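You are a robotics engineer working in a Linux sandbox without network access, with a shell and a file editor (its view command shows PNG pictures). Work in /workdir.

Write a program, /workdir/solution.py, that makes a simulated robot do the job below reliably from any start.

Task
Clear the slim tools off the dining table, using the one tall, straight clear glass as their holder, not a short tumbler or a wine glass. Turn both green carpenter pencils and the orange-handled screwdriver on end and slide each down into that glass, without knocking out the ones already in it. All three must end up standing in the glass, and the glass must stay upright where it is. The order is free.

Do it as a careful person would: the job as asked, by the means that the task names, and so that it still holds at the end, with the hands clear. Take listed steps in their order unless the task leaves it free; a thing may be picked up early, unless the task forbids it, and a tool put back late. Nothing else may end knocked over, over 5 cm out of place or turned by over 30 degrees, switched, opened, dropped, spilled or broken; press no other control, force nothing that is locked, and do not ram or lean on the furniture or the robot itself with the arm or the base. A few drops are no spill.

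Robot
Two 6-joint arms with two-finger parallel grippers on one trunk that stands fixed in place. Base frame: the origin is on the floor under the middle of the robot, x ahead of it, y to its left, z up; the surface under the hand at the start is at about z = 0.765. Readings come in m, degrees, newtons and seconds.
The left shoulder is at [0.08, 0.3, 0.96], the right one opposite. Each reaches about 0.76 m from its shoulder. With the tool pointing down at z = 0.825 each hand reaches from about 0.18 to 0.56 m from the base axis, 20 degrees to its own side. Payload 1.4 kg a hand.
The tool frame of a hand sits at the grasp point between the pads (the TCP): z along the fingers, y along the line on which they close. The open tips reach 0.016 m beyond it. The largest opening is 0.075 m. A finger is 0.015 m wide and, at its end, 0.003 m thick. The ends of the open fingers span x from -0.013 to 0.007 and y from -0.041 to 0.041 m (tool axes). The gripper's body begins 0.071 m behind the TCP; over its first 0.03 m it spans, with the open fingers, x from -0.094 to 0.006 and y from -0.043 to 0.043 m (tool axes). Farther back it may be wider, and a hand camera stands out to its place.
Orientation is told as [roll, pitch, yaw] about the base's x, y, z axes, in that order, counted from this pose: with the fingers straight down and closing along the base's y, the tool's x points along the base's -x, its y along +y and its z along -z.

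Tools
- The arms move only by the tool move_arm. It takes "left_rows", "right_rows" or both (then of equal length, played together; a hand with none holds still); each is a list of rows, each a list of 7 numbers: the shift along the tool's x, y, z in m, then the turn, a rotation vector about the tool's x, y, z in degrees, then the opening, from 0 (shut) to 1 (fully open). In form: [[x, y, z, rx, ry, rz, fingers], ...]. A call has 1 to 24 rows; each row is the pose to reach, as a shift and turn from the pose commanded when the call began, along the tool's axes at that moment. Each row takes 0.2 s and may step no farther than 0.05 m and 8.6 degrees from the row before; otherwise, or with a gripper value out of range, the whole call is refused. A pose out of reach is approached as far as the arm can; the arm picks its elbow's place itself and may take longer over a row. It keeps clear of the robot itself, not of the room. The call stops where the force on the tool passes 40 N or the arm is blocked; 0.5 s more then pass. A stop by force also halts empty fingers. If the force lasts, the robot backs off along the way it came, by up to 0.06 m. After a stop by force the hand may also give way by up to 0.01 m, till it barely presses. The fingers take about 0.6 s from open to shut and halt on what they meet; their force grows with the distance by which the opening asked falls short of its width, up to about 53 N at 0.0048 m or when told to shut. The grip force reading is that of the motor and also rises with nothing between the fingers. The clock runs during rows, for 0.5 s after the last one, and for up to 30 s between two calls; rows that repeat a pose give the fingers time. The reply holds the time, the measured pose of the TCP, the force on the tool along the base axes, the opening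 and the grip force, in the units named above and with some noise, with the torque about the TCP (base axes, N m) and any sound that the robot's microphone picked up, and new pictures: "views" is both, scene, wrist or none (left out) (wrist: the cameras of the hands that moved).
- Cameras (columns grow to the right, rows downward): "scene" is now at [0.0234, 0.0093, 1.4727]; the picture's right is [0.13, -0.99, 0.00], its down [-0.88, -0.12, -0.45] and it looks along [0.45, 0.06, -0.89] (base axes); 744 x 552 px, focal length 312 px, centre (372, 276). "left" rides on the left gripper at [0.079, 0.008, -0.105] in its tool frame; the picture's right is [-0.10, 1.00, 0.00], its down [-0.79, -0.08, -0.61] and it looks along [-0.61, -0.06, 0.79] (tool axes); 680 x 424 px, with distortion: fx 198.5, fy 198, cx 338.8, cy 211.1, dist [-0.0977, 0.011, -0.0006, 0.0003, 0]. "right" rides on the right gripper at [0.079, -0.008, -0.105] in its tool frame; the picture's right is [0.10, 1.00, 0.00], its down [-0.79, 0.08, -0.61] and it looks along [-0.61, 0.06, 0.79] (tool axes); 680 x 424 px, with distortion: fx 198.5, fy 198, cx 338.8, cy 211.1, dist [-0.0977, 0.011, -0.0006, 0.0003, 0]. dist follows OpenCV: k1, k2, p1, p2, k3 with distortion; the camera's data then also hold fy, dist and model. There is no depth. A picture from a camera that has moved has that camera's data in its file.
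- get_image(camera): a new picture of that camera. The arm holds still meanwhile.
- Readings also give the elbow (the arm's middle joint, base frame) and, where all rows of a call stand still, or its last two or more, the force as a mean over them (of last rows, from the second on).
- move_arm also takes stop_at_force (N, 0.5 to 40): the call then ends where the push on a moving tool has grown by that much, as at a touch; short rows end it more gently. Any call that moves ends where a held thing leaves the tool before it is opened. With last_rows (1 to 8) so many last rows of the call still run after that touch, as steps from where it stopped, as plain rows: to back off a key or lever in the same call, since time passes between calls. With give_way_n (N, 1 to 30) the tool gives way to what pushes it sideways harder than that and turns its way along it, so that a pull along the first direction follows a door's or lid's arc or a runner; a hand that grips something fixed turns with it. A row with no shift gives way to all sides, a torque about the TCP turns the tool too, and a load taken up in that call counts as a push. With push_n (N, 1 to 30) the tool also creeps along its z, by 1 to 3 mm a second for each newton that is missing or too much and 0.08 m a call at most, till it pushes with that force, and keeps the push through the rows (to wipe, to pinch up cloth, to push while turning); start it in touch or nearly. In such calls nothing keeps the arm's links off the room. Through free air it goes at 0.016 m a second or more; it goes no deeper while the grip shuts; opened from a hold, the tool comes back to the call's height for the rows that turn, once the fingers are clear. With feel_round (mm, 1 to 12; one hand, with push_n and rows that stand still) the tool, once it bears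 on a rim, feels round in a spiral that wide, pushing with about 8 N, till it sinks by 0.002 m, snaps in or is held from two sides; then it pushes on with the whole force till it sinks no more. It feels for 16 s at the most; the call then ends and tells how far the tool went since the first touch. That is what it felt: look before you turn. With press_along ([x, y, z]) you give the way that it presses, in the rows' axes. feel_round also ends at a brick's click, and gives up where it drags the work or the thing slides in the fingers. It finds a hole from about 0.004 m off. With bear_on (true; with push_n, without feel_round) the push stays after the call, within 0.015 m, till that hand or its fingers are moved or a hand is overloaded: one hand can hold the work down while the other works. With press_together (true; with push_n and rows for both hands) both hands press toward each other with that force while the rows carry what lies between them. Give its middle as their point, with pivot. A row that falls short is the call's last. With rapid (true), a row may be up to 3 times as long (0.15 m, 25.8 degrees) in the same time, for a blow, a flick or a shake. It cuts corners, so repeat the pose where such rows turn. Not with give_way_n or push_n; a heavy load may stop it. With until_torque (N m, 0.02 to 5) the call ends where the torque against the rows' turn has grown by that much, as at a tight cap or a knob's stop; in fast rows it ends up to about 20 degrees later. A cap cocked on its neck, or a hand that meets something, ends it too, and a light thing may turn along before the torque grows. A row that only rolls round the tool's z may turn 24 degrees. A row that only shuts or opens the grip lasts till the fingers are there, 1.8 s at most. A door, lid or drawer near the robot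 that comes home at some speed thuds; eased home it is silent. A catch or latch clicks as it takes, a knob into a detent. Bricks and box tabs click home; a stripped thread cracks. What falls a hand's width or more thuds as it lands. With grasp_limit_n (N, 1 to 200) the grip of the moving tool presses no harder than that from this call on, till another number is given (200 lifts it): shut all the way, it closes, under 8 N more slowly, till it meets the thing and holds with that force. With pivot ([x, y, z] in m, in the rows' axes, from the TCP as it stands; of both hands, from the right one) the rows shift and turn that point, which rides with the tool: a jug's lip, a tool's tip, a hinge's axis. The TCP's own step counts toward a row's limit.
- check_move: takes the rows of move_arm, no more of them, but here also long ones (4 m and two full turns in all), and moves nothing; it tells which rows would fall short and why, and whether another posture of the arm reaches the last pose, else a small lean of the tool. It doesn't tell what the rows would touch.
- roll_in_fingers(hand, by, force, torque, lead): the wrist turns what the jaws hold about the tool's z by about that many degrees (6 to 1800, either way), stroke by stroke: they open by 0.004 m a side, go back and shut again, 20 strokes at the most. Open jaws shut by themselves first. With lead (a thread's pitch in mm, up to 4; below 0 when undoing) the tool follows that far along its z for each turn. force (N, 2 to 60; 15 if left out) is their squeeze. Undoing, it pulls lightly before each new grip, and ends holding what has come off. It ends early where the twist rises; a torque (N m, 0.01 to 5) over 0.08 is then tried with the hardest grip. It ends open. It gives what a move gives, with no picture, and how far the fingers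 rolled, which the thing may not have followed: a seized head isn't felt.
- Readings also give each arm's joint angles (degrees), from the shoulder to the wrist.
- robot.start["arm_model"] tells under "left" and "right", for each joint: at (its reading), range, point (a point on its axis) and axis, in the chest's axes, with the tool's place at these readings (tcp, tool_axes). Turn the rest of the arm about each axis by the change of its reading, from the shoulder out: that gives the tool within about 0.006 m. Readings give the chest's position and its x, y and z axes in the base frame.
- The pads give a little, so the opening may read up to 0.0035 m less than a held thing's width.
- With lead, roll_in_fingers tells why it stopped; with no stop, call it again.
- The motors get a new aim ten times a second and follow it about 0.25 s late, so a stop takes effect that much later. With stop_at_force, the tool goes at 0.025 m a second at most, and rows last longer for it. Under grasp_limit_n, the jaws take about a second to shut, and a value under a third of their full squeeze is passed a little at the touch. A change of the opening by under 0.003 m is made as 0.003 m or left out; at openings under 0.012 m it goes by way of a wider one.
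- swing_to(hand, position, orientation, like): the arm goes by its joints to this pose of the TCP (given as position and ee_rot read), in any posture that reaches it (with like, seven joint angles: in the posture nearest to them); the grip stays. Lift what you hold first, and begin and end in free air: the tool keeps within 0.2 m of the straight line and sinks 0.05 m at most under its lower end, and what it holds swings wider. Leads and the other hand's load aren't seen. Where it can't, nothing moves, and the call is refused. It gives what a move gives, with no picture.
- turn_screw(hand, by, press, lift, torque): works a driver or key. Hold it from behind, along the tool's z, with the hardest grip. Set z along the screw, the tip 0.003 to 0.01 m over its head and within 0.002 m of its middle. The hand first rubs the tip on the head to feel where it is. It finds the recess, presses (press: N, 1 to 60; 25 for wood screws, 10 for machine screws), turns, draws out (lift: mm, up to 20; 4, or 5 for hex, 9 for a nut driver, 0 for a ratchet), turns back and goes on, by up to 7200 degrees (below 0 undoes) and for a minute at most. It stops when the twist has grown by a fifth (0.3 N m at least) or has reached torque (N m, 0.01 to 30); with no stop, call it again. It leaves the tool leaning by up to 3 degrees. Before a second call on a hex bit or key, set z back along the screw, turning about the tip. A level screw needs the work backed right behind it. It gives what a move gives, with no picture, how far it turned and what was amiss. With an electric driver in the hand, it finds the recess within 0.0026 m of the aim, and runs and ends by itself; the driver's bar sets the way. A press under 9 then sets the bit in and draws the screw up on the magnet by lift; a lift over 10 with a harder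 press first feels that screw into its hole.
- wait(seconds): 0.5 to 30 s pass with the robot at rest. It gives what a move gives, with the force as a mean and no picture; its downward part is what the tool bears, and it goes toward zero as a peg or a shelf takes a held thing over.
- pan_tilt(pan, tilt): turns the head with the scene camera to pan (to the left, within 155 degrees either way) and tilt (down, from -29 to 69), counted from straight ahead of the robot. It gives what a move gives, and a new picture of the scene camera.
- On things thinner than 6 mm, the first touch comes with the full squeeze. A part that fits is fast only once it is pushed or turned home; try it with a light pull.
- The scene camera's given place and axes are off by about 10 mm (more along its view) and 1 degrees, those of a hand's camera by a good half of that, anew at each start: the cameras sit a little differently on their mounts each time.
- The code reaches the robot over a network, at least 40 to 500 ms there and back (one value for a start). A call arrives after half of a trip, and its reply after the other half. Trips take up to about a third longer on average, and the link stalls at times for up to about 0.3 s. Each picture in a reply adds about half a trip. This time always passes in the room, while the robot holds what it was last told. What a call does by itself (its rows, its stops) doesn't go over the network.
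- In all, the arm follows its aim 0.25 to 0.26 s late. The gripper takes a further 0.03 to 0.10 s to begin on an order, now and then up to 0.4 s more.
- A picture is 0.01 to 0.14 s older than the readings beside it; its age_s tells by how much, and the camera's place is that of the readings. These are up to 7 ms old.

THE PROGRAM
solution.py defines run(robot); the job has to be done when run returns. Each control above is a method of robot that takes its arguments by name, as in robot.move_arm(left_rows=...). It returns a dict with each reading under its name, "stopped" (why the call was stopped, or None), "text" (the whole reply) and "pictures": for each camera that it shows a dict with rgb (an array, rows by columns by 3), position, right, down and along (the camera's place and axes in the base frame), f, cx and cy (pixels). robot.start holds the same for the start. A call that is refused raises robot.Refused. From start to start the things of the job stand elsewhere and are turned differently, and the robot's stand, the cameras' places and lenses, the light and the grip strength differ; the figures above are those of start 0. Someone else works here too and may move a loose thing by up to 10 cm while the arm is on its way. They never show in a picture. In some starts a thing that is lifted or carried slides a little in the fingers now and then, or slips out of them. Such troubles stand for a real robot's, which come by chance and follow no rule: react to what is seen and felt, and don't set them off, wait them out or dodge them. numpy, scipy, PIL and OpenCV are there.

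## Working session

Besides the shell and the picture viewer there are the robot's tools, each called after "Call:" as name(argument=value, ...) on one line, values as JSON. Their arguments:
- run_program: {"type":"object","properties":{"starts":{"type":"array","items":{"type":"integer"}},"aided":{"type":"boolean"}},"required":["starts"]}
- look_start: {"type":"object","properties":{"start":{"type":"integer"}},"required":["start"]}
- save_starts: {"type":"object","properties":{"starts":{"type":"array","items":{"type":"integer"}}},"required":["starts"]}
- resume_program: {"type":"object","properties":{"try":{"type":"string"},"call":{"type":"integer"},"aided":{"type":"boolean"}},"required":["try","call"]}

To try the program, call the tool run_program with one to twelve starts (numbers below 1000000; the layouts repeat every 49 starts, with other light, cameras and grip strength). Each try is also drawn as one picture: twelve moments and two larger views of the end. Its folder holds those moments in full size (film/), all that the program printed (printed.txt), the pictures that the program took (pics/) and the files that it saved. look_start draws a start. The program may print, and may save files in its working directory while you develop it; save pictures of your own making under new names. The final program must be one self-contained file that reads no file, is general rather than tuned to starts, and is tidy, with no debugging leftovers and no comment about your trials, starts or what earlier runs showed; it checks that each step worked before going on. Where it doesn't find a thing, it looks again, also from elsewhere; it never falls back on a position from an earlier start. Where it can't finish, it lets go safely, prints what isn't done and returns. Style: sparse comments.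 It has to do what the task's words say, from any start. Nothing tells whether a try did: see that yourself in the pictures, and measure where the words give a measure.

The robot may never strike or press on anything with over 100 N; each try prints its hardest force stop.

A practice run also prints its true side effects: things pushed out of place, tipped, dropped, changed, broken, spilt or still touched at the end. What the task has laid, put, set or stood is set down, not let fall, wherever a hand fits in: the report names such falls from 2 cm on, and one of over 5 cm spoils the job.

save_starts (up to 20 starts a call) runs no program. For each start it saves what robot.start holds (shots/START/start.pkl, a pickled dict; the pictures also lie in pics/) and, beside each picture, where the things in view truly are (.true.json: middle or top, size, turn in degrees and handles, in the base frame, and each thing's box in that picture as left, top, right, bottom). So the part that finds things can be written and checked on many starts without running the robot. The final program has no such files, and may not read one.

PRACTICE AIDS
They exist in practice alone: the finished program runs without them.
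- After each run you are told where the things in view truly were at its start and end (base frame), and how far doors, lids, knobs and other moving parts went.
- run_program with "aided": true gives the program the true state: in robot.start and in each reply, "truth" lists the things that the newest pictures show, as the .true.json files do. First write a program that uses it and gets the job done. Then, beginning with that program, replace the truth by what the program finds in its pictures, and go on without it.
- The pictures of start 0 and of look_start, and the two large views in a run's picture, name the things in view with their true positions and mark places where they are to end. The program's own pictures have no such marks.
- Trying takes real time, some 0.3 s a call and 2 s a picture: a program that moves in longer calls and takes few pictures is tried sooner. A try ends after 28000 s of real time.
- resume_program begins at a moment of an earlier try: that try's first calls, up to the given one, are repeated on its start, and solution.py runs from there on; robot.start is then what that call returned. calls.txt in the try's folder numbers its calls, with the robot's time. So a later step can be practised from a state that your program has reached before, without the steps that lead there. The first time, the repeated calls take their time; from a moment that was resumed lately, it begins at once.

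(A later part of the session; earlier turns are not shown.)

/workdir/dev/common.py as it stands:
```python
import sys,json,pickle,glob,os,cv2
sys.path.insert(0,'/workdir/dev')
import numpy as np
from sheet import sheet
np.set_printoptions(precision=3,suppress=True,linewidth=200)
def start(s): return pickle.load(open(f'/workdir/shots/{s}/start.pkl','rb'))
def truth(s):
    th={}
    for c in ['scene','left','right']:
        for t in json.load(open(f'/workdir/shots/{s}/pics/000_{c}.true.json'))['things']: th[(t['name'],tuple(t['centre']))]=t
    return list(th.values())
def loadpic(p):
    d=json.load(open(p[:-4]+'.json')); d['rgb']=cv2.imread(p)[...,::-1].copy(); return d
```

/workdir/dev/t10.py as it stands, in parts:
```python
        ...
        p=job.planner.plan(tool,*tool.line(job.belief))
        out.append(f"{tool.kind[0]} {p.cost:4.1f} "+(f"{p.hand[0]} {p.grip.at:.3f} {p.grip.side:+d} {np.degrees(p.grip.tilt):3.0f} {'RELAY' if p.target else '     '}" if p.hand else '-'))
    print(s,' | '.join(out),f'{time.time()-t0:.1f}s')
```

```bash
cd /workdir; sed -i 's/np.degrees(p.grip.tilt):3.0f}/p.grip.tilt:3.0f} {p.grip.lean} {p.grip.skew}/' dev/t10.py; grep -vE "lying|fingertip|route" runs/008_start12/log.txt | cut -c1-210 | head -150
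```

```text
[  2    5.5]    move l [0.297 0.299 1.389] lag [-0.  -0.1 -2.9] q [ -0. -41.  -0.  25.   0.  -0.] w 0.0752 F [-0.3, 0.5, -0.2]  
[  3   10.7]    move r [ 0.3   -0.299  1.385] lag [ 2.7  0.7 -6.1] q [  0. -40.   0.  25.  -0.   0.] w 0.0752 F [0.3, 1.4, -1.0]  
[  6   16.0]    PLACED pencil 1 [ 0.3444 -0.2373  0.7685]
[  6   16.0]    PLACED pencil 2 [ 0.3567 -0.0908  0.7685]
[  6   16.0]    PLACED screwdriver 3 [0.3074 0.4002 0.7805]
[  6   16.0]   look scene {'pencil 2', 'screwdriver 3', 'pencil 1'} | pencil 1: [-7. -4.] 0d | pencil 2: [-7. -1.] 1d | screwdriver 3: [-14.  -6.] -3d
[  6   16.0]   look scene {'pencil 2', 'screwdriver 3', 'pencil 1'} | pencil 1: [-1.  1.] -0d | pencil 2: [-1.  3.] 1d | screwdriver 3: [-8. -0.] -3d
[  6   16.0]   look scene {'pencil 2', 'screwdriver 3', 'pencil 1'} | pencil 1: [-1.  1.] -0d | pencil 2: [-1.  3.] 1d | screwdriver 3: [-7. -0.] -2d
[  6   16.0]   look left {'pencil 2', 'screwdriver 3', 'pencil 1'} | pencil 1: [-1. -1.] -0d | pencil 2: [-0.  1.] 1d | screwdriver 3: [-5. -1.] -3d
[  6   16.0]   look right {'pencil 2', 'pencil 1'} | pencil 1: [-2. -2.] -0d | pencil 2: [-1.  0.] 1d | screwdriver 3: [-5. -2.] -3d
[  6   16.0]    rim scene 0.9378 [-0.  0.  0.] 0.0
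[  7   27.4]    move l [0.472 0.167 1.183] lag [-0.4  2.3  0.9] q [-26.   5. -20.  53.  11.  49.] w 0.0752 F [-1.6, 0.6, -2.4]  
[  8   31.6]    move l [0.501 0.045 1.004] lag [-1.2  1.2  4.4] q [-45.  41. -32.  68.  34.  97.] w 0.0752 F [-1.7, 2.0, 0.8]  
[  9   31.6]    rim left 0.591 [-3.8  0.   0. ] 0.9121
[  9   31.6]   look left {'pencil 2', 'screwdriver 3', 'glass'} | pencil 1: [-2.  0.] -0d | pencil 2: [-1.  2.] 1d | screwdriver 3: [-7. -1.] -3d | glass [-3.  1.]
[  9   31.6] PLAN pencil 1 Plan(cost=np.float64(1.2469330395054672), hand='right', grip=Grip(at=0.017, side=1, tilt=20, lean=0, skew=0, cost=0.4), target=None)
[ 10   38.7]    move l [0.481 0.15  1.16 ] lag [ 1.  -1.  -4.1] q [-30.   7. -17.  48.  18.  46.] w 0.0752 F [2.9, -2.3, 1.4]  
[ 11   43.0]    move l [0.301 0.299 1.384] lag [-1.9 -1.5 -1. ] q [ -1. -40.   0.  25.   1.   0.] w 0.0752 F [0.1, -0.7, 2.1]  
[ 12   48.4]    move r [ 0.457 -0.234  1.136] lag [ 0.3 -1.   5.5] q [ 20.  -2.  -4.  48. -14. -46.] w 0.0752 F [-3.3, -0.1, -2.1]  
[ 13   52.6]    move r [ 0.401 -0.214  0.994] lag [0.5 0.1 2.9] q [ 34.  13.   7.  70. -30. -89.] w 0.0752 F [-0.4, -1.6, 1.2]  
[ 14   52.6]    rim right 0.7195 [-2.5  8.8  0. ] 2.1495
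[ 14   52.6]   look right {'pencil 2', 'pencil 1', 'glass'} | pencil 1: [-5. -1.] -0d | pencil 2: [-3.  1.] 0d | screwdriver 3: [-7. -4.] -3d | glass [-5. -2.]
[ 15   57.3]    move r [0.506 0.038 1.03 ] lag [ 0.7 -6.4  4.4] q [  48.   48.  -51.   72.  -26. -113.] w 0.0752 F [-5.7, -5.9, -2.4]  
[ 16   57.3]    rim right 0.9307 [-2.5  5.   0. ] 3.0924
[ 16   57.3]   look right {'pencil 1', 'glass'} | pencil 1: [-5. -2.] -0d | pencil 2: [-3. -0.] 0d | screwdriver 3: [-6. -5.] -3d | glass [-5. -2.]
[ 16   57.3] PLAN pencil 1 Plan(cost=np.float64(1.1899135498379516), hand='right', grip=Grip(at=0.017, side=1, tilt=20, lean=0, skew=0, cost=0.4), target=None)
[ 17   63.2]    move r [0.505 0.012 0.995] lag [ 0.6 -1.5  2.4] q [  46.   50.  -50.   74.  -23. -101.] w 0.0752 F [-5.0, -5.4, -3.1]  
[ 18   64.6]   look scene {'pencil 2', 'screwdriver 3'} | pencil 1: [-5. -2.] -0d | pencil 2: [-3. -0.] 0d | screwdriver 3: [-6. -5.] -3d | glass [-5. -2.]
[ 19   64.6]    rim right 0.4402 [ 3.7 -2.5  0. ] 5.259
[ 19   64.6]   look right {'pencil 2', 'pencil 1', 'glass'} | pencil 1: [-4. -2.] -0d | pencil 2: [-2.  0.] 0d | screwdriver 3: [-6. -4.] -3d | glass [-4. -1.]
[ 19   64.6] PLAN pencil 1 Plan(cost=np.float64(1.1992155750835154), hand='right', grip=Grip(at=0.017, side=1, tilt=20, lean=0, skew=0, cost=0.4), target=None)
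[ 20   70.2]    move r [ 0.476 -0.134  0.894] lag [-1.   0.1  0.4] q [ 29.  53. -41.  80.  -9. -46.] w 0.0352 F [-12.2, -6.4, -2.4]  
[ 21   73.8]    move r [ 0.402 -0.222  0.842] lag [-0.8 -0.1 -3.6] q [ 12.  51. -21.  78.   2.   4.] w 0.0352 F [5.0, 0.9, 0.7]  
[ 22   73.8]   look right {'pencil 2', 'pencil 1'} | pencil 1: [-5. -1.] -0d | pencil 2: [-3.  0.] 0d | screwdriver 3: [-6. -4.] -3d | glass [-5. -2.]
[ 23   75.5]    move r [ 0.397 -0.224  0.802] lag [1.5 0.9 4.5] q [ 11.  54. -16.  71.   2.   4.] w 0.0352 F [0.2, 0.0, 2.3]  
[ 24   75.5]   look right {'pencil 2', 'pencil 1'} | pencil 1: [-5. -1.] -1d | pencil 2: [-3. -0.] 0d | screwdriver 3: [-6. -5.] -3d | glass [-5. -2.]
[ 25   76.9]    move r [ 0.396 -0.225  0.781] lag [1.4 2.3 6.5] q [ 11.  56. -16.  68.   2.   3.] w 0.0352 F [-3.2, -0.8, 0.5]  
[ 25   76.9]    touch 0.003 [-0.1935 -0.2353  1.9385]
[ 26   77.9]    move r [ 0.396 -0.225  0.78 ] lag [1.2 1.6 8.9] q [ 11.  56. -16.  68.   2.   3.] w 0.0352 F [-2.2, 0.2, 3.4]  
[ 26   77.9]    touch 0.006 [-0.4871 -0.2945  4.3699]
[ 27   79.3]    move r [ 0.396 -0.225  0.78 ] lag [1.2 1.7 8.9] q [ 11.  56. -16.  68.   2.   4.] w 0.012 F [-1.4, 0.7, 3.3]  
[ 27   79.3]    hold [14.8  4.4  0.  20.1  0. ] mid err [-5. -2. -0.] true tilt 1 yaw -173.0 mine tilt 0 yaw -172 [0.527, 0.047, 0.84] 0
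[ 28   81.0]    move r [ 0.396 -0.225  0.838] lag [-3.5  0.2 -7.1] q [ 11.  51. -20.  78.   2.   3.] w 0.012 F [3.1, 2.1, -1.6]  
[ 28   81.0]    heading 82.5 0.6638
[ 29   85.5]    move r [ 0.48  -0.114  0.934] lag [-0.4 -1.8 -5.8] q [ 14.  37. -20.  56.  33. -18.] w 0.012 F [5.0, 0.9, -0.3]  
[ 30   88.7]    move r [ 0.516 -0.025  1.082] lag [  1.9  -3.3 -10.9] q [ 17.  29. -22.  32.  59. -37.] w 0.012 F [-0.3, 0.3, -1.9]  
[ 32   90.2]    rim scene 0.9049 [-0.  0.  0.] 0.0
[ 32   90.2]    held right [False  True] [[-0.0, -0.0, -16.0], [-0.0, 0.0, 0.0]] 0.1036
[ 32   90.2]    hold [14.9  4.4  0.3 20.3  0. ] mid err [-8. -1. -2.] true tilt 90 yaw 28.0 mine tilt 90 yaw -174 [0.527, 0.047, 0.84] 0
[ 32   90.2]    held scene [False False] [[-0.0, -2.0, -26.0], [-0.0, -1.0, 0.0]] 0.2322
[ 32   90.2]    hold [15.   3.4  0.3 20.7  0. ] mid err [-8. -2. -2.] true tilt 90 yaw 28.0 mine tilt 90 yaw 105 [0.527, 0.047, 0.84] 0
[ 32   90.2]   look both ([True, False], [np.True_, np.True_]) | pencil 2: [-3. -0.] 0d | screwdriver 3: [-6. -5.] -3d | glass [-5. -2.]
[ 32   90.2]    heading 82.5 0.3694
[ 32   90.2]    spot [1.5529 5.7956 0.    ] room 1.0
[ 33   92.6]    move r [0.523 0.044 1.086] lag [-1.3 -2.2  1.1] q [ 25.  36. -33.  30.  53. -30.] w 0.012 F [-12.4, -5.6, -4.4]  
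[ 35   92.6]    rim scene 0.95 [-0.  0.  0.] 0.0
[ 35   92.6]    held right [False  True] [[-0.0, 0.0, -16.0], [-0.0, 0.0, -1.0]] 0.1769
[ 35   92.6]    hold [14.6  3.3  0.4 20.4  0. ] mid err [-8. -2. -3.] true tilt 90 yaw -11.0 mine tilt 90 yaw -22 [0.527, 0.047, 0.84] 0
[ 35   92.6]    held scene [False False] [[0.0, -1.0, -24.0], [0.0, -1.0, 6.0]] 0.3926
[ 35   92.6]    hold [15.   2.8  0.3 20.3  0. ] mid err [-8. -3. -3.] true tilt 90 yaw -11.0 mine tilt 90 yaw -40 [0.527, 0.047, 0.84] 0
[ 35   92.6]   look both ([True, False], [np.True_, np.True_]) | pencil 2: [-3. -0.] 0d | screwdriver 3: [-6. -5.] -3d | glass [-5. -2.]
[ 36   94.7]    move r [0.525 0.044 1.063] lag [ 0.6  0.7 -7.4] q [ 25.  36. -27.  25.  53. -30.] w 0.012 F [7.0, 3.3, 1.0]  
[ 37   95.9]    move r [0.526 0.043 1.053] lag [ 3.   1.  -8.2] q [ 24.  35. -24.  20.  53. -29.] w 0.012 F [4.3, 3.1, 0.9]  
[ 37   95.9]    down 0.914 [ 1.7434 -0.2182 -0.2166]
[ 37   95.9]    hold [15.   2.8  0.3 20.3  0. ] mid err [-7. -5. -1.] true tilt 90 yaw 7.0 mine tilt 90 yaw 10 [0.527, 0.047, 0.84] 0
[ 38   97.1]    move r [0.526 0.044 1.041] lag [ 2.7  0.5 -6.8] q [ 24.  35. -21.  18.  53. -30.] w 0.012 F [5.4, 1.4, 0.6]  
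[ 38   97.1]    down 0.901 [1.1276 0.718  1.0847]
[ 38   97.1]    hold [15.   2.8  0.3 20.3  0. ] mid err [-7. -4. -2.] true tilt 90 yaw 8.0 mine tilt 89 yaw 12 [0.527, 0.047, 0.84] 0
[ 39   98.3]    move r [0.525 0.045 1.026] lag [ 0.8  1.3 -8.6] q [ 25.  35. -17.  14.  53. -29.] w 0.012 F [6.7, 1.7, 0.1]  
[ 39   98.3]    down 0.888 [ 0.0818  1.2288 -1.105 ]
[ 39   98.3]    hold [15.   2.8  0.3 20.3  0. ] mid err [-9. -4. -2.] true tilt 90 yaw 12.0 mine tilt 89 yaw 21 [0.527, 0.047, 0.84] 0
[ 40   99.5]    move r [0.526 0.044 1.017] lag [-0.4  1.1  5.4] q [ 24.  35. -15.  11.  53. -30.] w 0.012 F [0.9, 0.1, 2.0]  
[ 40   99.5]    down 0.875 [1.4555 0.1444 2.2301]
[ 40   99.5]    hold [15.   2.8  0.3 20.3  0. ] mid err [-8. -5. -3.] true tilt 90 yaw 7.0 mine tilt 89 yaw 6 [0.527, 0.047, 0.84] 0
[ 42   99.5]    rim scene 0.8879 [-0.  0.  0.] 0.0
[ 42   99.5]    rim right 0.4936 [-2.5  2.5  0. ] 1.1405
[ 42   99.5]    held right [False  True] [[-0.0, 0.0, -17.0], [-0.0, 0.0, -0.0]] 0.6871
[ 42   99.5]    hold [14.7  2.7  0.5 20.3  0. ] mid err [-6. -5. -4.] true tilt 90 yaw 7.0 mine tilt 89 yaw 6 [0.527, 0.047, 0.84] 0
[ 42   99.5]    held scene [False False] [[1.0, -0.0, -29.0], [-0.0, 2.0, 1.0]] 0.9203
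[ 42   99.5]    hold [14.2  2.7  0.5 20.8  0. ] mid err [-6. -4. -4.] true tilt 90 yaw 7.0 mine tilt 89 yaw 25 [0.527, 0.047, 0.84] 0
[ 42   99.5]   look both ([True, True], [np.True_, np.True_]) | pencil 2: [-3. -0.] 0d | screwdriver 3: [-6. -5.] -3d | glass [-5. -2.]
[ 43  101.4]    move r [0.523 0.044 1.006] lag [-0.3 -0.5  6.3] q [ 25.  35. -13.  10.  53. -30.] w 0.012 F [1.2, -0.6, 1.3]  
[ 43  101.4]    down 0.862 [-0.0569  0.5717  3.2346]
[ 43  101.4]    hold [14.2  2.7  0.5 20.8  0. ] mid err [-7. -2. -5.] true tilt 90 yaw -10.0 mine tilt 89 yaw 14 [0.527, 0.047, 0.84] 0
[ 44  102.6]    move r [0.522 0.043 0.995] lag [-1.4 -0.1  8. ] q [ 25.  35. -11.   7.  53. -30.] w 0.012 F [0.8, -0.2, 1.4]  
[ 44  102.6]    down 0.849 [-0.7983  0.234   4.9917]
[ 44  102.6]    hold [14.2  2.7  0.5 20.8  0. ] mid err [-7. -3. -5.] true tilt 90 yaw -4.0 mine tilt 89 yaw 17 [0.527, 0.047, 0.84] 0
[ 45  103.8]    move r [0.523 0.043 0.982] lag [-0.8 -0.1  8. ] q [ 25.  36.  -9.   5.  53. -30.] w 0.012 F [-0.1, -0.8, 2.7]  
[ 45  103.8]    down 0.836 [ 0.1542 -0.4539  4.9637]
[ 45  103.8]    hold [14.2  2.7  0.5 20.8  0. ] mid err [-6. -3. -5.] true tilt 90 yaw -6.0 mine tilt 89 yaw 13 [0.527, 0.047, 0.84] 0
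[ 46  105.1]    move r [0.523 0.044 0.97 ] lag [0.3 0.3 9.3] q [ 25.  37.  -8.   3.  53. -30.] w 0.012 F [0.6, -0.3, 1.4]  
[ 46  105.1]    down 0.823 [0.5772 0.6348 6.2436]
[ 46  105.1]    hold [14.2  2.7  0.5 20.8  0. ] mid err [-7. -2. -5.] true tilt 90 yaw -4.0 mine tilt 89 yaw 14 [0.527, 0.047, 0.84] 0
[ 47  106.3]    move r [0.523 0.044 0.956] lag [0.  0.5 7.3] q [ 25.  38.  -6.  -0.  53. -30.] w 0.012 F [0.7, 0.0, 1.8]  
[ 47  106.3]    down 0.81 [0.1028 0.4175 4.6546]
[ 47  106.3]    hold [14.2  2.7  0.5 20.8  0. ] mid err [-6. -3. -4.] true tilt 90 yaw -6.0 mine tilt 89 yaw 13 [0.527, 0.047, 0.84] 0
[ 48  107.5]    move r [0.524 0.042 0.944] lag [ 0.9 -0.7  8.1] q [ 24.  38.  -4.  -3.  53. -30.] w 0.012 F [-0.2, 0.2, 1.6]  
[ 48  107.5]    down 0.797 [ 0.8603 -1.2534  5.7433]
[ 48  107.5]    hold [14.2  2.7  0.5 20.8  0. ] mid err [-5. -4. -5.] true tilt 90 yaw -3.0 mine tilt 89 yaw 13 [0.527, 0.047, 0.84] 0
[ 49  108.7]    move r [0.522 0.044 0.937] lag [ 1.1 -0.9  9.2] q [ 25.  39.  -4.  -4.  53. -30.] w 0.012 F [-1.2, -0.2, 2.1]  
[ 49  108.7]    down 0.7891 [-0.5798  0.4721  6.8082]
[ 49  108.7]    hold [14.2  2.7  0.5 20.8  0. ] mid err [-7. -2. -5.] true tilt 90 yaw -4.0 mine tilt 89 yaw 16 [0.527, 0.047, 0.84] 0
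[ 50  110.1]    move r [0.523 0.043 0.935] lag [ 1.7 -1.7  7.3] q [ 25.  39.  -4.  -4.  53. -30.] w 0.0228 F [-2.3, -1.6, 1.2]  
[ 51  111.5]    move r [0.523 0.043 0.966] lag [  0.8  -1.7 -11.6] q [ 25.  37.  -7.   2.  53. -30.] w 0.0228 F [-0.5, 0.7, -2.1]  
[ 52  113.2]    move r [ 0.514 -0.026  1.004] lag [ 2.   2.9 -5. ] q [ 17.  28.  -4.  14.  59. -38.] w 0.0228 F [4.5, 2.1, -0.1]  
[ 53  119.6]    move r [0.501 0.038 1.015] lag [ 0.1 -1.8  4.6] q [  49.   45.  -43.   65.  -26. -106.] w 0.0744 F [-3.9, -5.4, -1.7]  
[ 54  119.6]    rim right 0.6747 [-0.   1.3  0. ] 0.3068
[ 54  119.6]   look right {'pencil 2', 'glass'} | pencil 2: [-3. -1.] 0d | screwdriver 3: [-6. -5.] -3d | glass [-5. -2.]
[ 54  119.6]    contents 209 of 611
[ 55  125.1]    move r [ 0.475 -0.117  1.19 ] lag [ 1.1  2.9 -4.3] q [ 32.   7. -22.  49.  -9. -52.] w 0.0744 F [1.0, 1.6, 1.2]  
[ 56  129.3]    move r [ 0.3   -0.299  1.386] lag [-2.   0.8  0.7] q [  2. -40.  -0.  26.  -2.  -1.] w 0.0744 F [0.1, 0.2, 2.8]  
[ 59  134.7]    rim scene 0.8609 [-0.  -1.2  0. ] 0.5159
[ 59  134.7]   look scene {'pencil 2', 'screwdriver 3', 'glass'} | pencil 2: [-3. -0.] 0d | screwdriver 3: [-6. -5.] -3d | glass [-5. -2.]
[ 59  134.7]    rim scene 0.8363 [-0.  -1.2  0. ] 0.3492
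[ 59  134.7]   look scene {'pencil 2', 'screwdriver 3', 'glass'} | pencil 2: [-3. -0.] 0d | screwdriver 3: [-6. -5.] -3d | glass [-5. -2.]
[ 59  134.7]    rim scene 0.9006 [-0.  0.  0.] 0.0
[ 59  134.7]   look scene {'pencil 2', 'screwdriver 3', 'glass'} | pencil 2: [-3. -0.] 0d | screwdriver 3: [-6. -5.] -3d | glass [-5. -2.]
[ 59  134.7] PLAN pencil 2 Plan(cost=np.float64(0.9809510434891117), hand='right', grip=Grip(at=0.018, side=1, tilt=28, lean=0, skew=0, cost=0), target=None)
[ 60  143.6]    move r [ 0.491 -0.209  1.161] lag [-0.9 -0.3  3.8] q [ 5. -5.  2. 27. 11. 30.] w 0.0744 F [0.0, 0.4, 1.8]  
[ 61  146.8]    move r [ 0.449 -0.147  0.989] lag [ 0.6 -2.3  3.2] q [ 7.  3. 25. 23. 22. 76.] w 0.0744 F [0.3, -0.5, 1.1]  
[ 62  146.8]    rim scene 0.8677 [-0.  0.  0.] 0.0
[ 62  146.8]   look scene {'pencil 2', 'screwdriver 3', 'glass'} | pencil 2: [-3. -0.] 0d | screwdriver 3: [-6. -5.] -3d | glass [-5. -2.]
[ 63  146.8]    rim right 0.6596 [1.2 3.8 0. ] 0.6606
[ 63  146.8]   look right {'pencil 2', 'glass'} | pencil 2: [-3. -1.] 0d | screwdriver 3: [-5. -5.] -3d | glass [-4. -3.]
[ 63  146.8] PLAN pencil 2 Plan(cost=np.float64(0.9741263680783983), hand='right', grip=Grip(at=0.018, side=1, tilt=28, lean=0, skew=0, cost=0), target=None)
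[ 64  151.7]    move r [ 0.358 -0.133  0.846] lag [4.3 0.  5.6] q [ 10.  15.  42.  23.  27. 108.] w 0.0356 F [-0.6, -0.7, 0.7]  
[ 65  151.7]   look right {'pencil 2'} | pencil 2: [-3. -1.] 0d | screwdriver 3: [-5. -5.] -3d | glass [-5. -3.]
[ 66  153.4]    move r [ 0.355 -0.134  0.8  ] lag [ 2.8 -0.8  2.3] q [ 10.  23.  45.  12.  28. 108.] w 0.0356 F [1.5, -0.4, 2.0]  
[ 67  153.4]   look right {'pencil 2'} | pencil 2: [-3. -1.] 0d | screwdriver 3: [-5. -5.] -3d | glass [-5. -3.]
[ 68  154.9]    move r [ 0.357 -0.132  0.785] lag [ 2.2 -0.8  4.9] q [ 10.  27.  45.   8.  28. 108.] w 0.0352 F [-1.5, -2.9, 5.9]  
[ 68  154.9]    touch 0.003 [-1.0767  0.4282  2.261 ]
[ 69  155.9]    move r [ 0.356 -0.132  0.784] lag [1.8 0.2 8.4] q [ 10.  27.  45.   8.  28. 108.] w 0.0352 F [-3.6, -2.5, 7.3]  
[ 69  155.9]    touch 0.006 [-1.4393  0.5946  4.9371]
[ 70  157.3]    move r [ 0.357 -0.132  0.784] lag [2.5 0.3 8.3] q [ 10.  27.  45.   7.  28. 108.] w 0.012 F [-1.9, -2.2, 6.2]  
[ 70  157.3]    hold [14.9  5.2  0.  28.4  0. ] mid err [-4. -1. -0.] true tilt 1 yaw 84.0 mine tilt 0 yaw 83 [0.527, 0.047, 0.84] 0
[ 71  159.1]    move r [ 0.356 -0.132  0.843] lag [-4.2 -1.  -5.4] q [ 10.  15.  42.  22.  28. 108.] w 0.012 F [-0.5, -0.1, -2.8]  
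[ 71  159.1]    heading 52.5 0.7968
[ 72  164.3]    move r [ 0.377 -0.105  0.938] lag [-2.8 -2.6 -7.7] q [18.  4. 29. 27. 20. 46.] w 0.012 F [0.3, -0.3, -1.7]  
[ 73  168.3]    move r [ 0.481 -0.009  1.088] lag [-1.3 -3.9  0.6] q [ 29.  11.  -1.  17.  22. -12.] w 0.012 F [-3.9, -1.8, -2.4]  
[ 75  168.3]    rim scene 0.9072 [-0.  0.  0.] 0.0
[ 75  168.3]    held right [False  True] [[-0.0, 0.0, -20.0], [-0.0, 0.0, -2.0]] 0.1935
[ 75  168.3]    hold [14.3  5.   0.3 27.6 -0.2] mid err [-6. -5. -3.] true tilt 91 yaw 31.0 mine tilt 89 yaw -132 [0.527, 0.047, 0.84] 0
[ 75  168.3]    held scene [False  True] [[-0.0, 1.0, -28.0], [0.0, 2.0, 3.0]] 0.6828
[ 75  168.3]    hold [13.   5.3  0.3 28.9 -0.1] mid err [-5. -4. -3.] true tilt 91 yaw 31.0 mine tilt 89 yaw 53 [0.527, 0.047, 0.84] 0
[ 75  168.3]   look both ([True, False], [np.True_, np.True_]) | screwdriver 3: [-5. -5.] -3d | glass [-5. -3.]
[ 75  168.3]    heading 52.5 0.1688
[ 75  168.3]    spot [17.  0.  0.] room 0.0117
[ 76  171.0]    move r [0.518 0.046 1.088] lag [-1.1 -3.1  1.8] q [ 34.  23. -15.  17.  15. -14.] w 0.012 F [-4.4, -3.6, -2.5]  
[ 78  171.0]    rim scene 0.878 [-0.  0.  0.] 0.0
[ 78  171.0]    held right [False  True] [[2.0, -1.0, -16.0], [1.0, -0.0, -0.0]] 0.4071
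```

View /workdir/runs/008_start12/film.png

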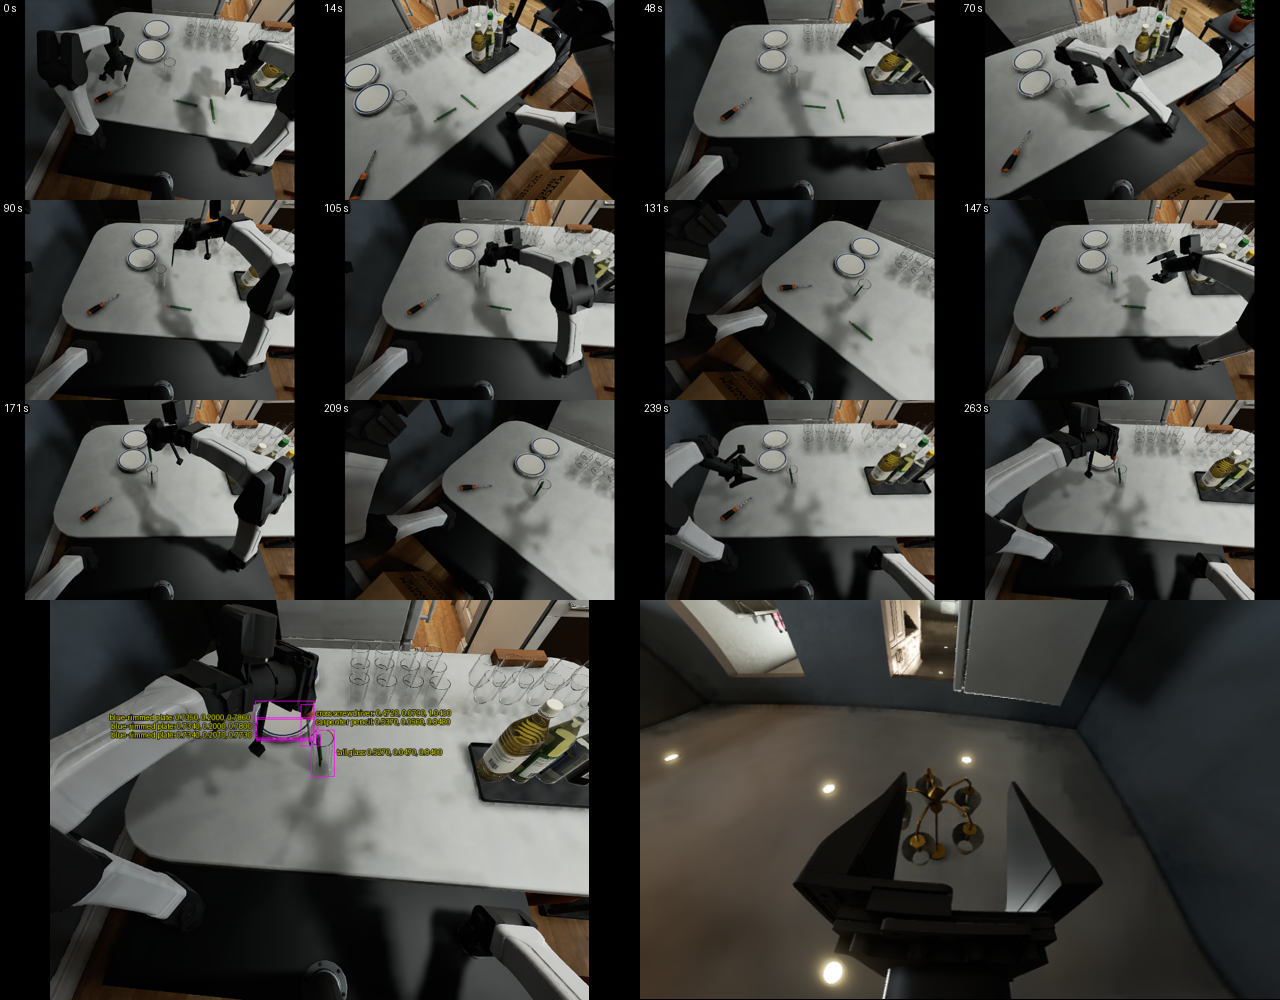

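```bash
cd /workdir; grep -vE "lying|fingertip|route|move|   hold" runs/008_start12/log.txt | cut -c1-200 | tail -42; ls runs/008_start12/pics | grep png | tr '\n' ' '
```

```text
[ 80  174.1]    down 0.914 [ 0.2702  0.7154 -1.568 ]
[ 81  175.3]    down 0.901 [-0.055   0.5868 -0.9694]
[ 82  176.6]    down 0.888 [-0.5228  1.5584 -0.4523]
[ 83  177.8]    down 0.875 [-0.0751  0.6609 -1.3004]
[ 85  177.8]    rim scene 0.8565 [-0.  0.  0.] 0.0
[ 85  177.8]    rim right 0.4946 [1.2 0.  0. ] 0.4003
[ 85  177.8]    held right [ True False] [[-14.0, 13.0, -108.0], [-21.0, 15.0, -40.0]] 4486.3883
[ 85  177.8]    held right [False  True] [[2.0, -1.0, -17.0], [1.0, -0.0, -1.0]] 0.9737
[ 85  177.8]    held scene [False  True] [[3.0, -1.0, -29.0], [-0.0, 0.0, 3.0]] 0.807
[ 85  177.8]   look both ([True, True], [np.True_, np.True_]) | screwdriver 3: [-5. -5.] -3d | glass [-5. -3.]
[ 86  179.5]    down 0.862 [ 0.5893  0.2991 -1.5627]
[ 87  180.7]    down 0.849 [ 2.2309  0.1865 -0.2891]
[ 88  181.7]    down 0.836 [ 1.301   0.7677 -0.6464]
[ 89  182.9]    down 0.823 [ 0.8841  0.4936 -2.1951]
[ 90  183.9]    down 0.81 [0.1523 0.3535 0.1811]
[ 91  184.9]    down 0.797 [ 0.3787  0.5021 -0.6214]
[ 92  186.0]    down 0.788 [1.0581 0.9522 1.5816]
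[ 98  198.0]    rim right 0.793 [-0.  0.  0.] 0.0
[ 98  198.0]   look right {'glass'} | screwdriver 3: [-5. -5.] -3d | glass [-5. -3.]
[ 98  198.0]    contents 352 of 611
[103  213.1]    rim scene 0.7888 [-0.  0.  0.] 0.0
[103  213.1]   look scene {'screwdriver 3', 'glass'} | screwdriver 3: [-5. -5.] -3d | glass [-5. -3.]
[103  213.1]    rim scene 0.8855 [-0.  0.  0.] 0.0
[103  213.1]   look scene {'screwdriver 3', 'glass'} | screwdriver 3: [-5. -5.] -3d | glass [-5. -3.]
[103  213.1]    rim scene 0.8795 [-0.  0.  0.] 0.0
[103  213.1]   look scene {'screwdriver 3', 'glass'} | screwdriver 3: [-5. -5.] -3d | glass [-4. -3.]
[103  213.1] PLAN screwdriver 3 Plan(cost=np.float64(0.5290336214316731), hand='left', grip=Grip(at=0.05, side=1, tilt=25, lean=0, skew=0, cost=0.0), target=None)
[106  226.3]   look left {'screwdriver 3'} | screwdriver 3: [-5. -5.] -3d | glass [-4. -3.]
[108  231.8]    rim left 0.7779 [-1.3 -2.5  0. ] 0.9057
[108  231.8]   look left {'screwdriver 3', 'glass'} | screwdriver 3: [-5. -5.] -3d | glass [-4. -3.]
[108  231.8] PLAN screwdriver 3 Plan(cost=np.float64(0.5401496355680826), hand='left', grip=Grip(at=0.05, side=1, tilt=25, lean=0, skew=0, cost=0.0), target=None)
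[110  240.3]    rim scene 0.8283 [-0.  0.  0.] 0.0
[110  240.3]   look scene {'screwdriver 3', 'glass'} | screwdriver 3: [-5. -5.] -3d | glass [-4. -3.]
[111  240.3]    rim left 0.5367 [-1.3  7.5  0. ] 4.7595
[111  240.3]   look left {'glass'} | screwdriver 3: [-4. -4.] -3d | glass [-4. -3.]
[111  240.3] PLAN screwdriver 3 Plan(cost=np.float64(0.5415048653618104), hand='left', grip=Grip(at=0.05, side=1, tilt=25, lean=0, skew=0, cost=0.0), target=None)
[113  244.9]   look left {'screwdriver 3'} | screwdriver 3: [-5. -4.] -3d | glass [-4. -2.]
[115  246.6]   look left {'screwdriver 3'} | screwdriver 3: [-6. -3.] -2d | glass [-4. -2.]
[116  248.4]    touch 0.003 [-1.0332  0.4092  3.5288]
[118  251.6]    heading -30.0 0.5409
[122  263.0]    rim scene 0.7033 [-0.  0.  0.] 0.0
[122  263.0]   look both ([True, False], [False, False]) | glass [-4. -2.]
000_left.png 000_right.png 000_scene.png 005_scene.png 006_scene.png 007_scene.png 011_left.png 018_right.png 021_right.png 024_scene.png 025_right.png 029_right.png 032_right.png 041_scene.png 042_right.png 044_scene.png 045_right.png 052_scene.png 053_right.png 068_right.png 072_scene.png 073_scene.png 074_scene.png 078_scene.png 079_right.png 081_right.png 083_right.png 092_scene.png 093_right.png 095_scene.png 096_right.png 102_scene.png 103_right.png 118_right.png 121_scene.png 122_scene.png 123_scene.png 127_left.png 129_left.png 132_scene.png 133_left.png 135_left.png 137_left.png 144_scene.png 145_left.png 
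```

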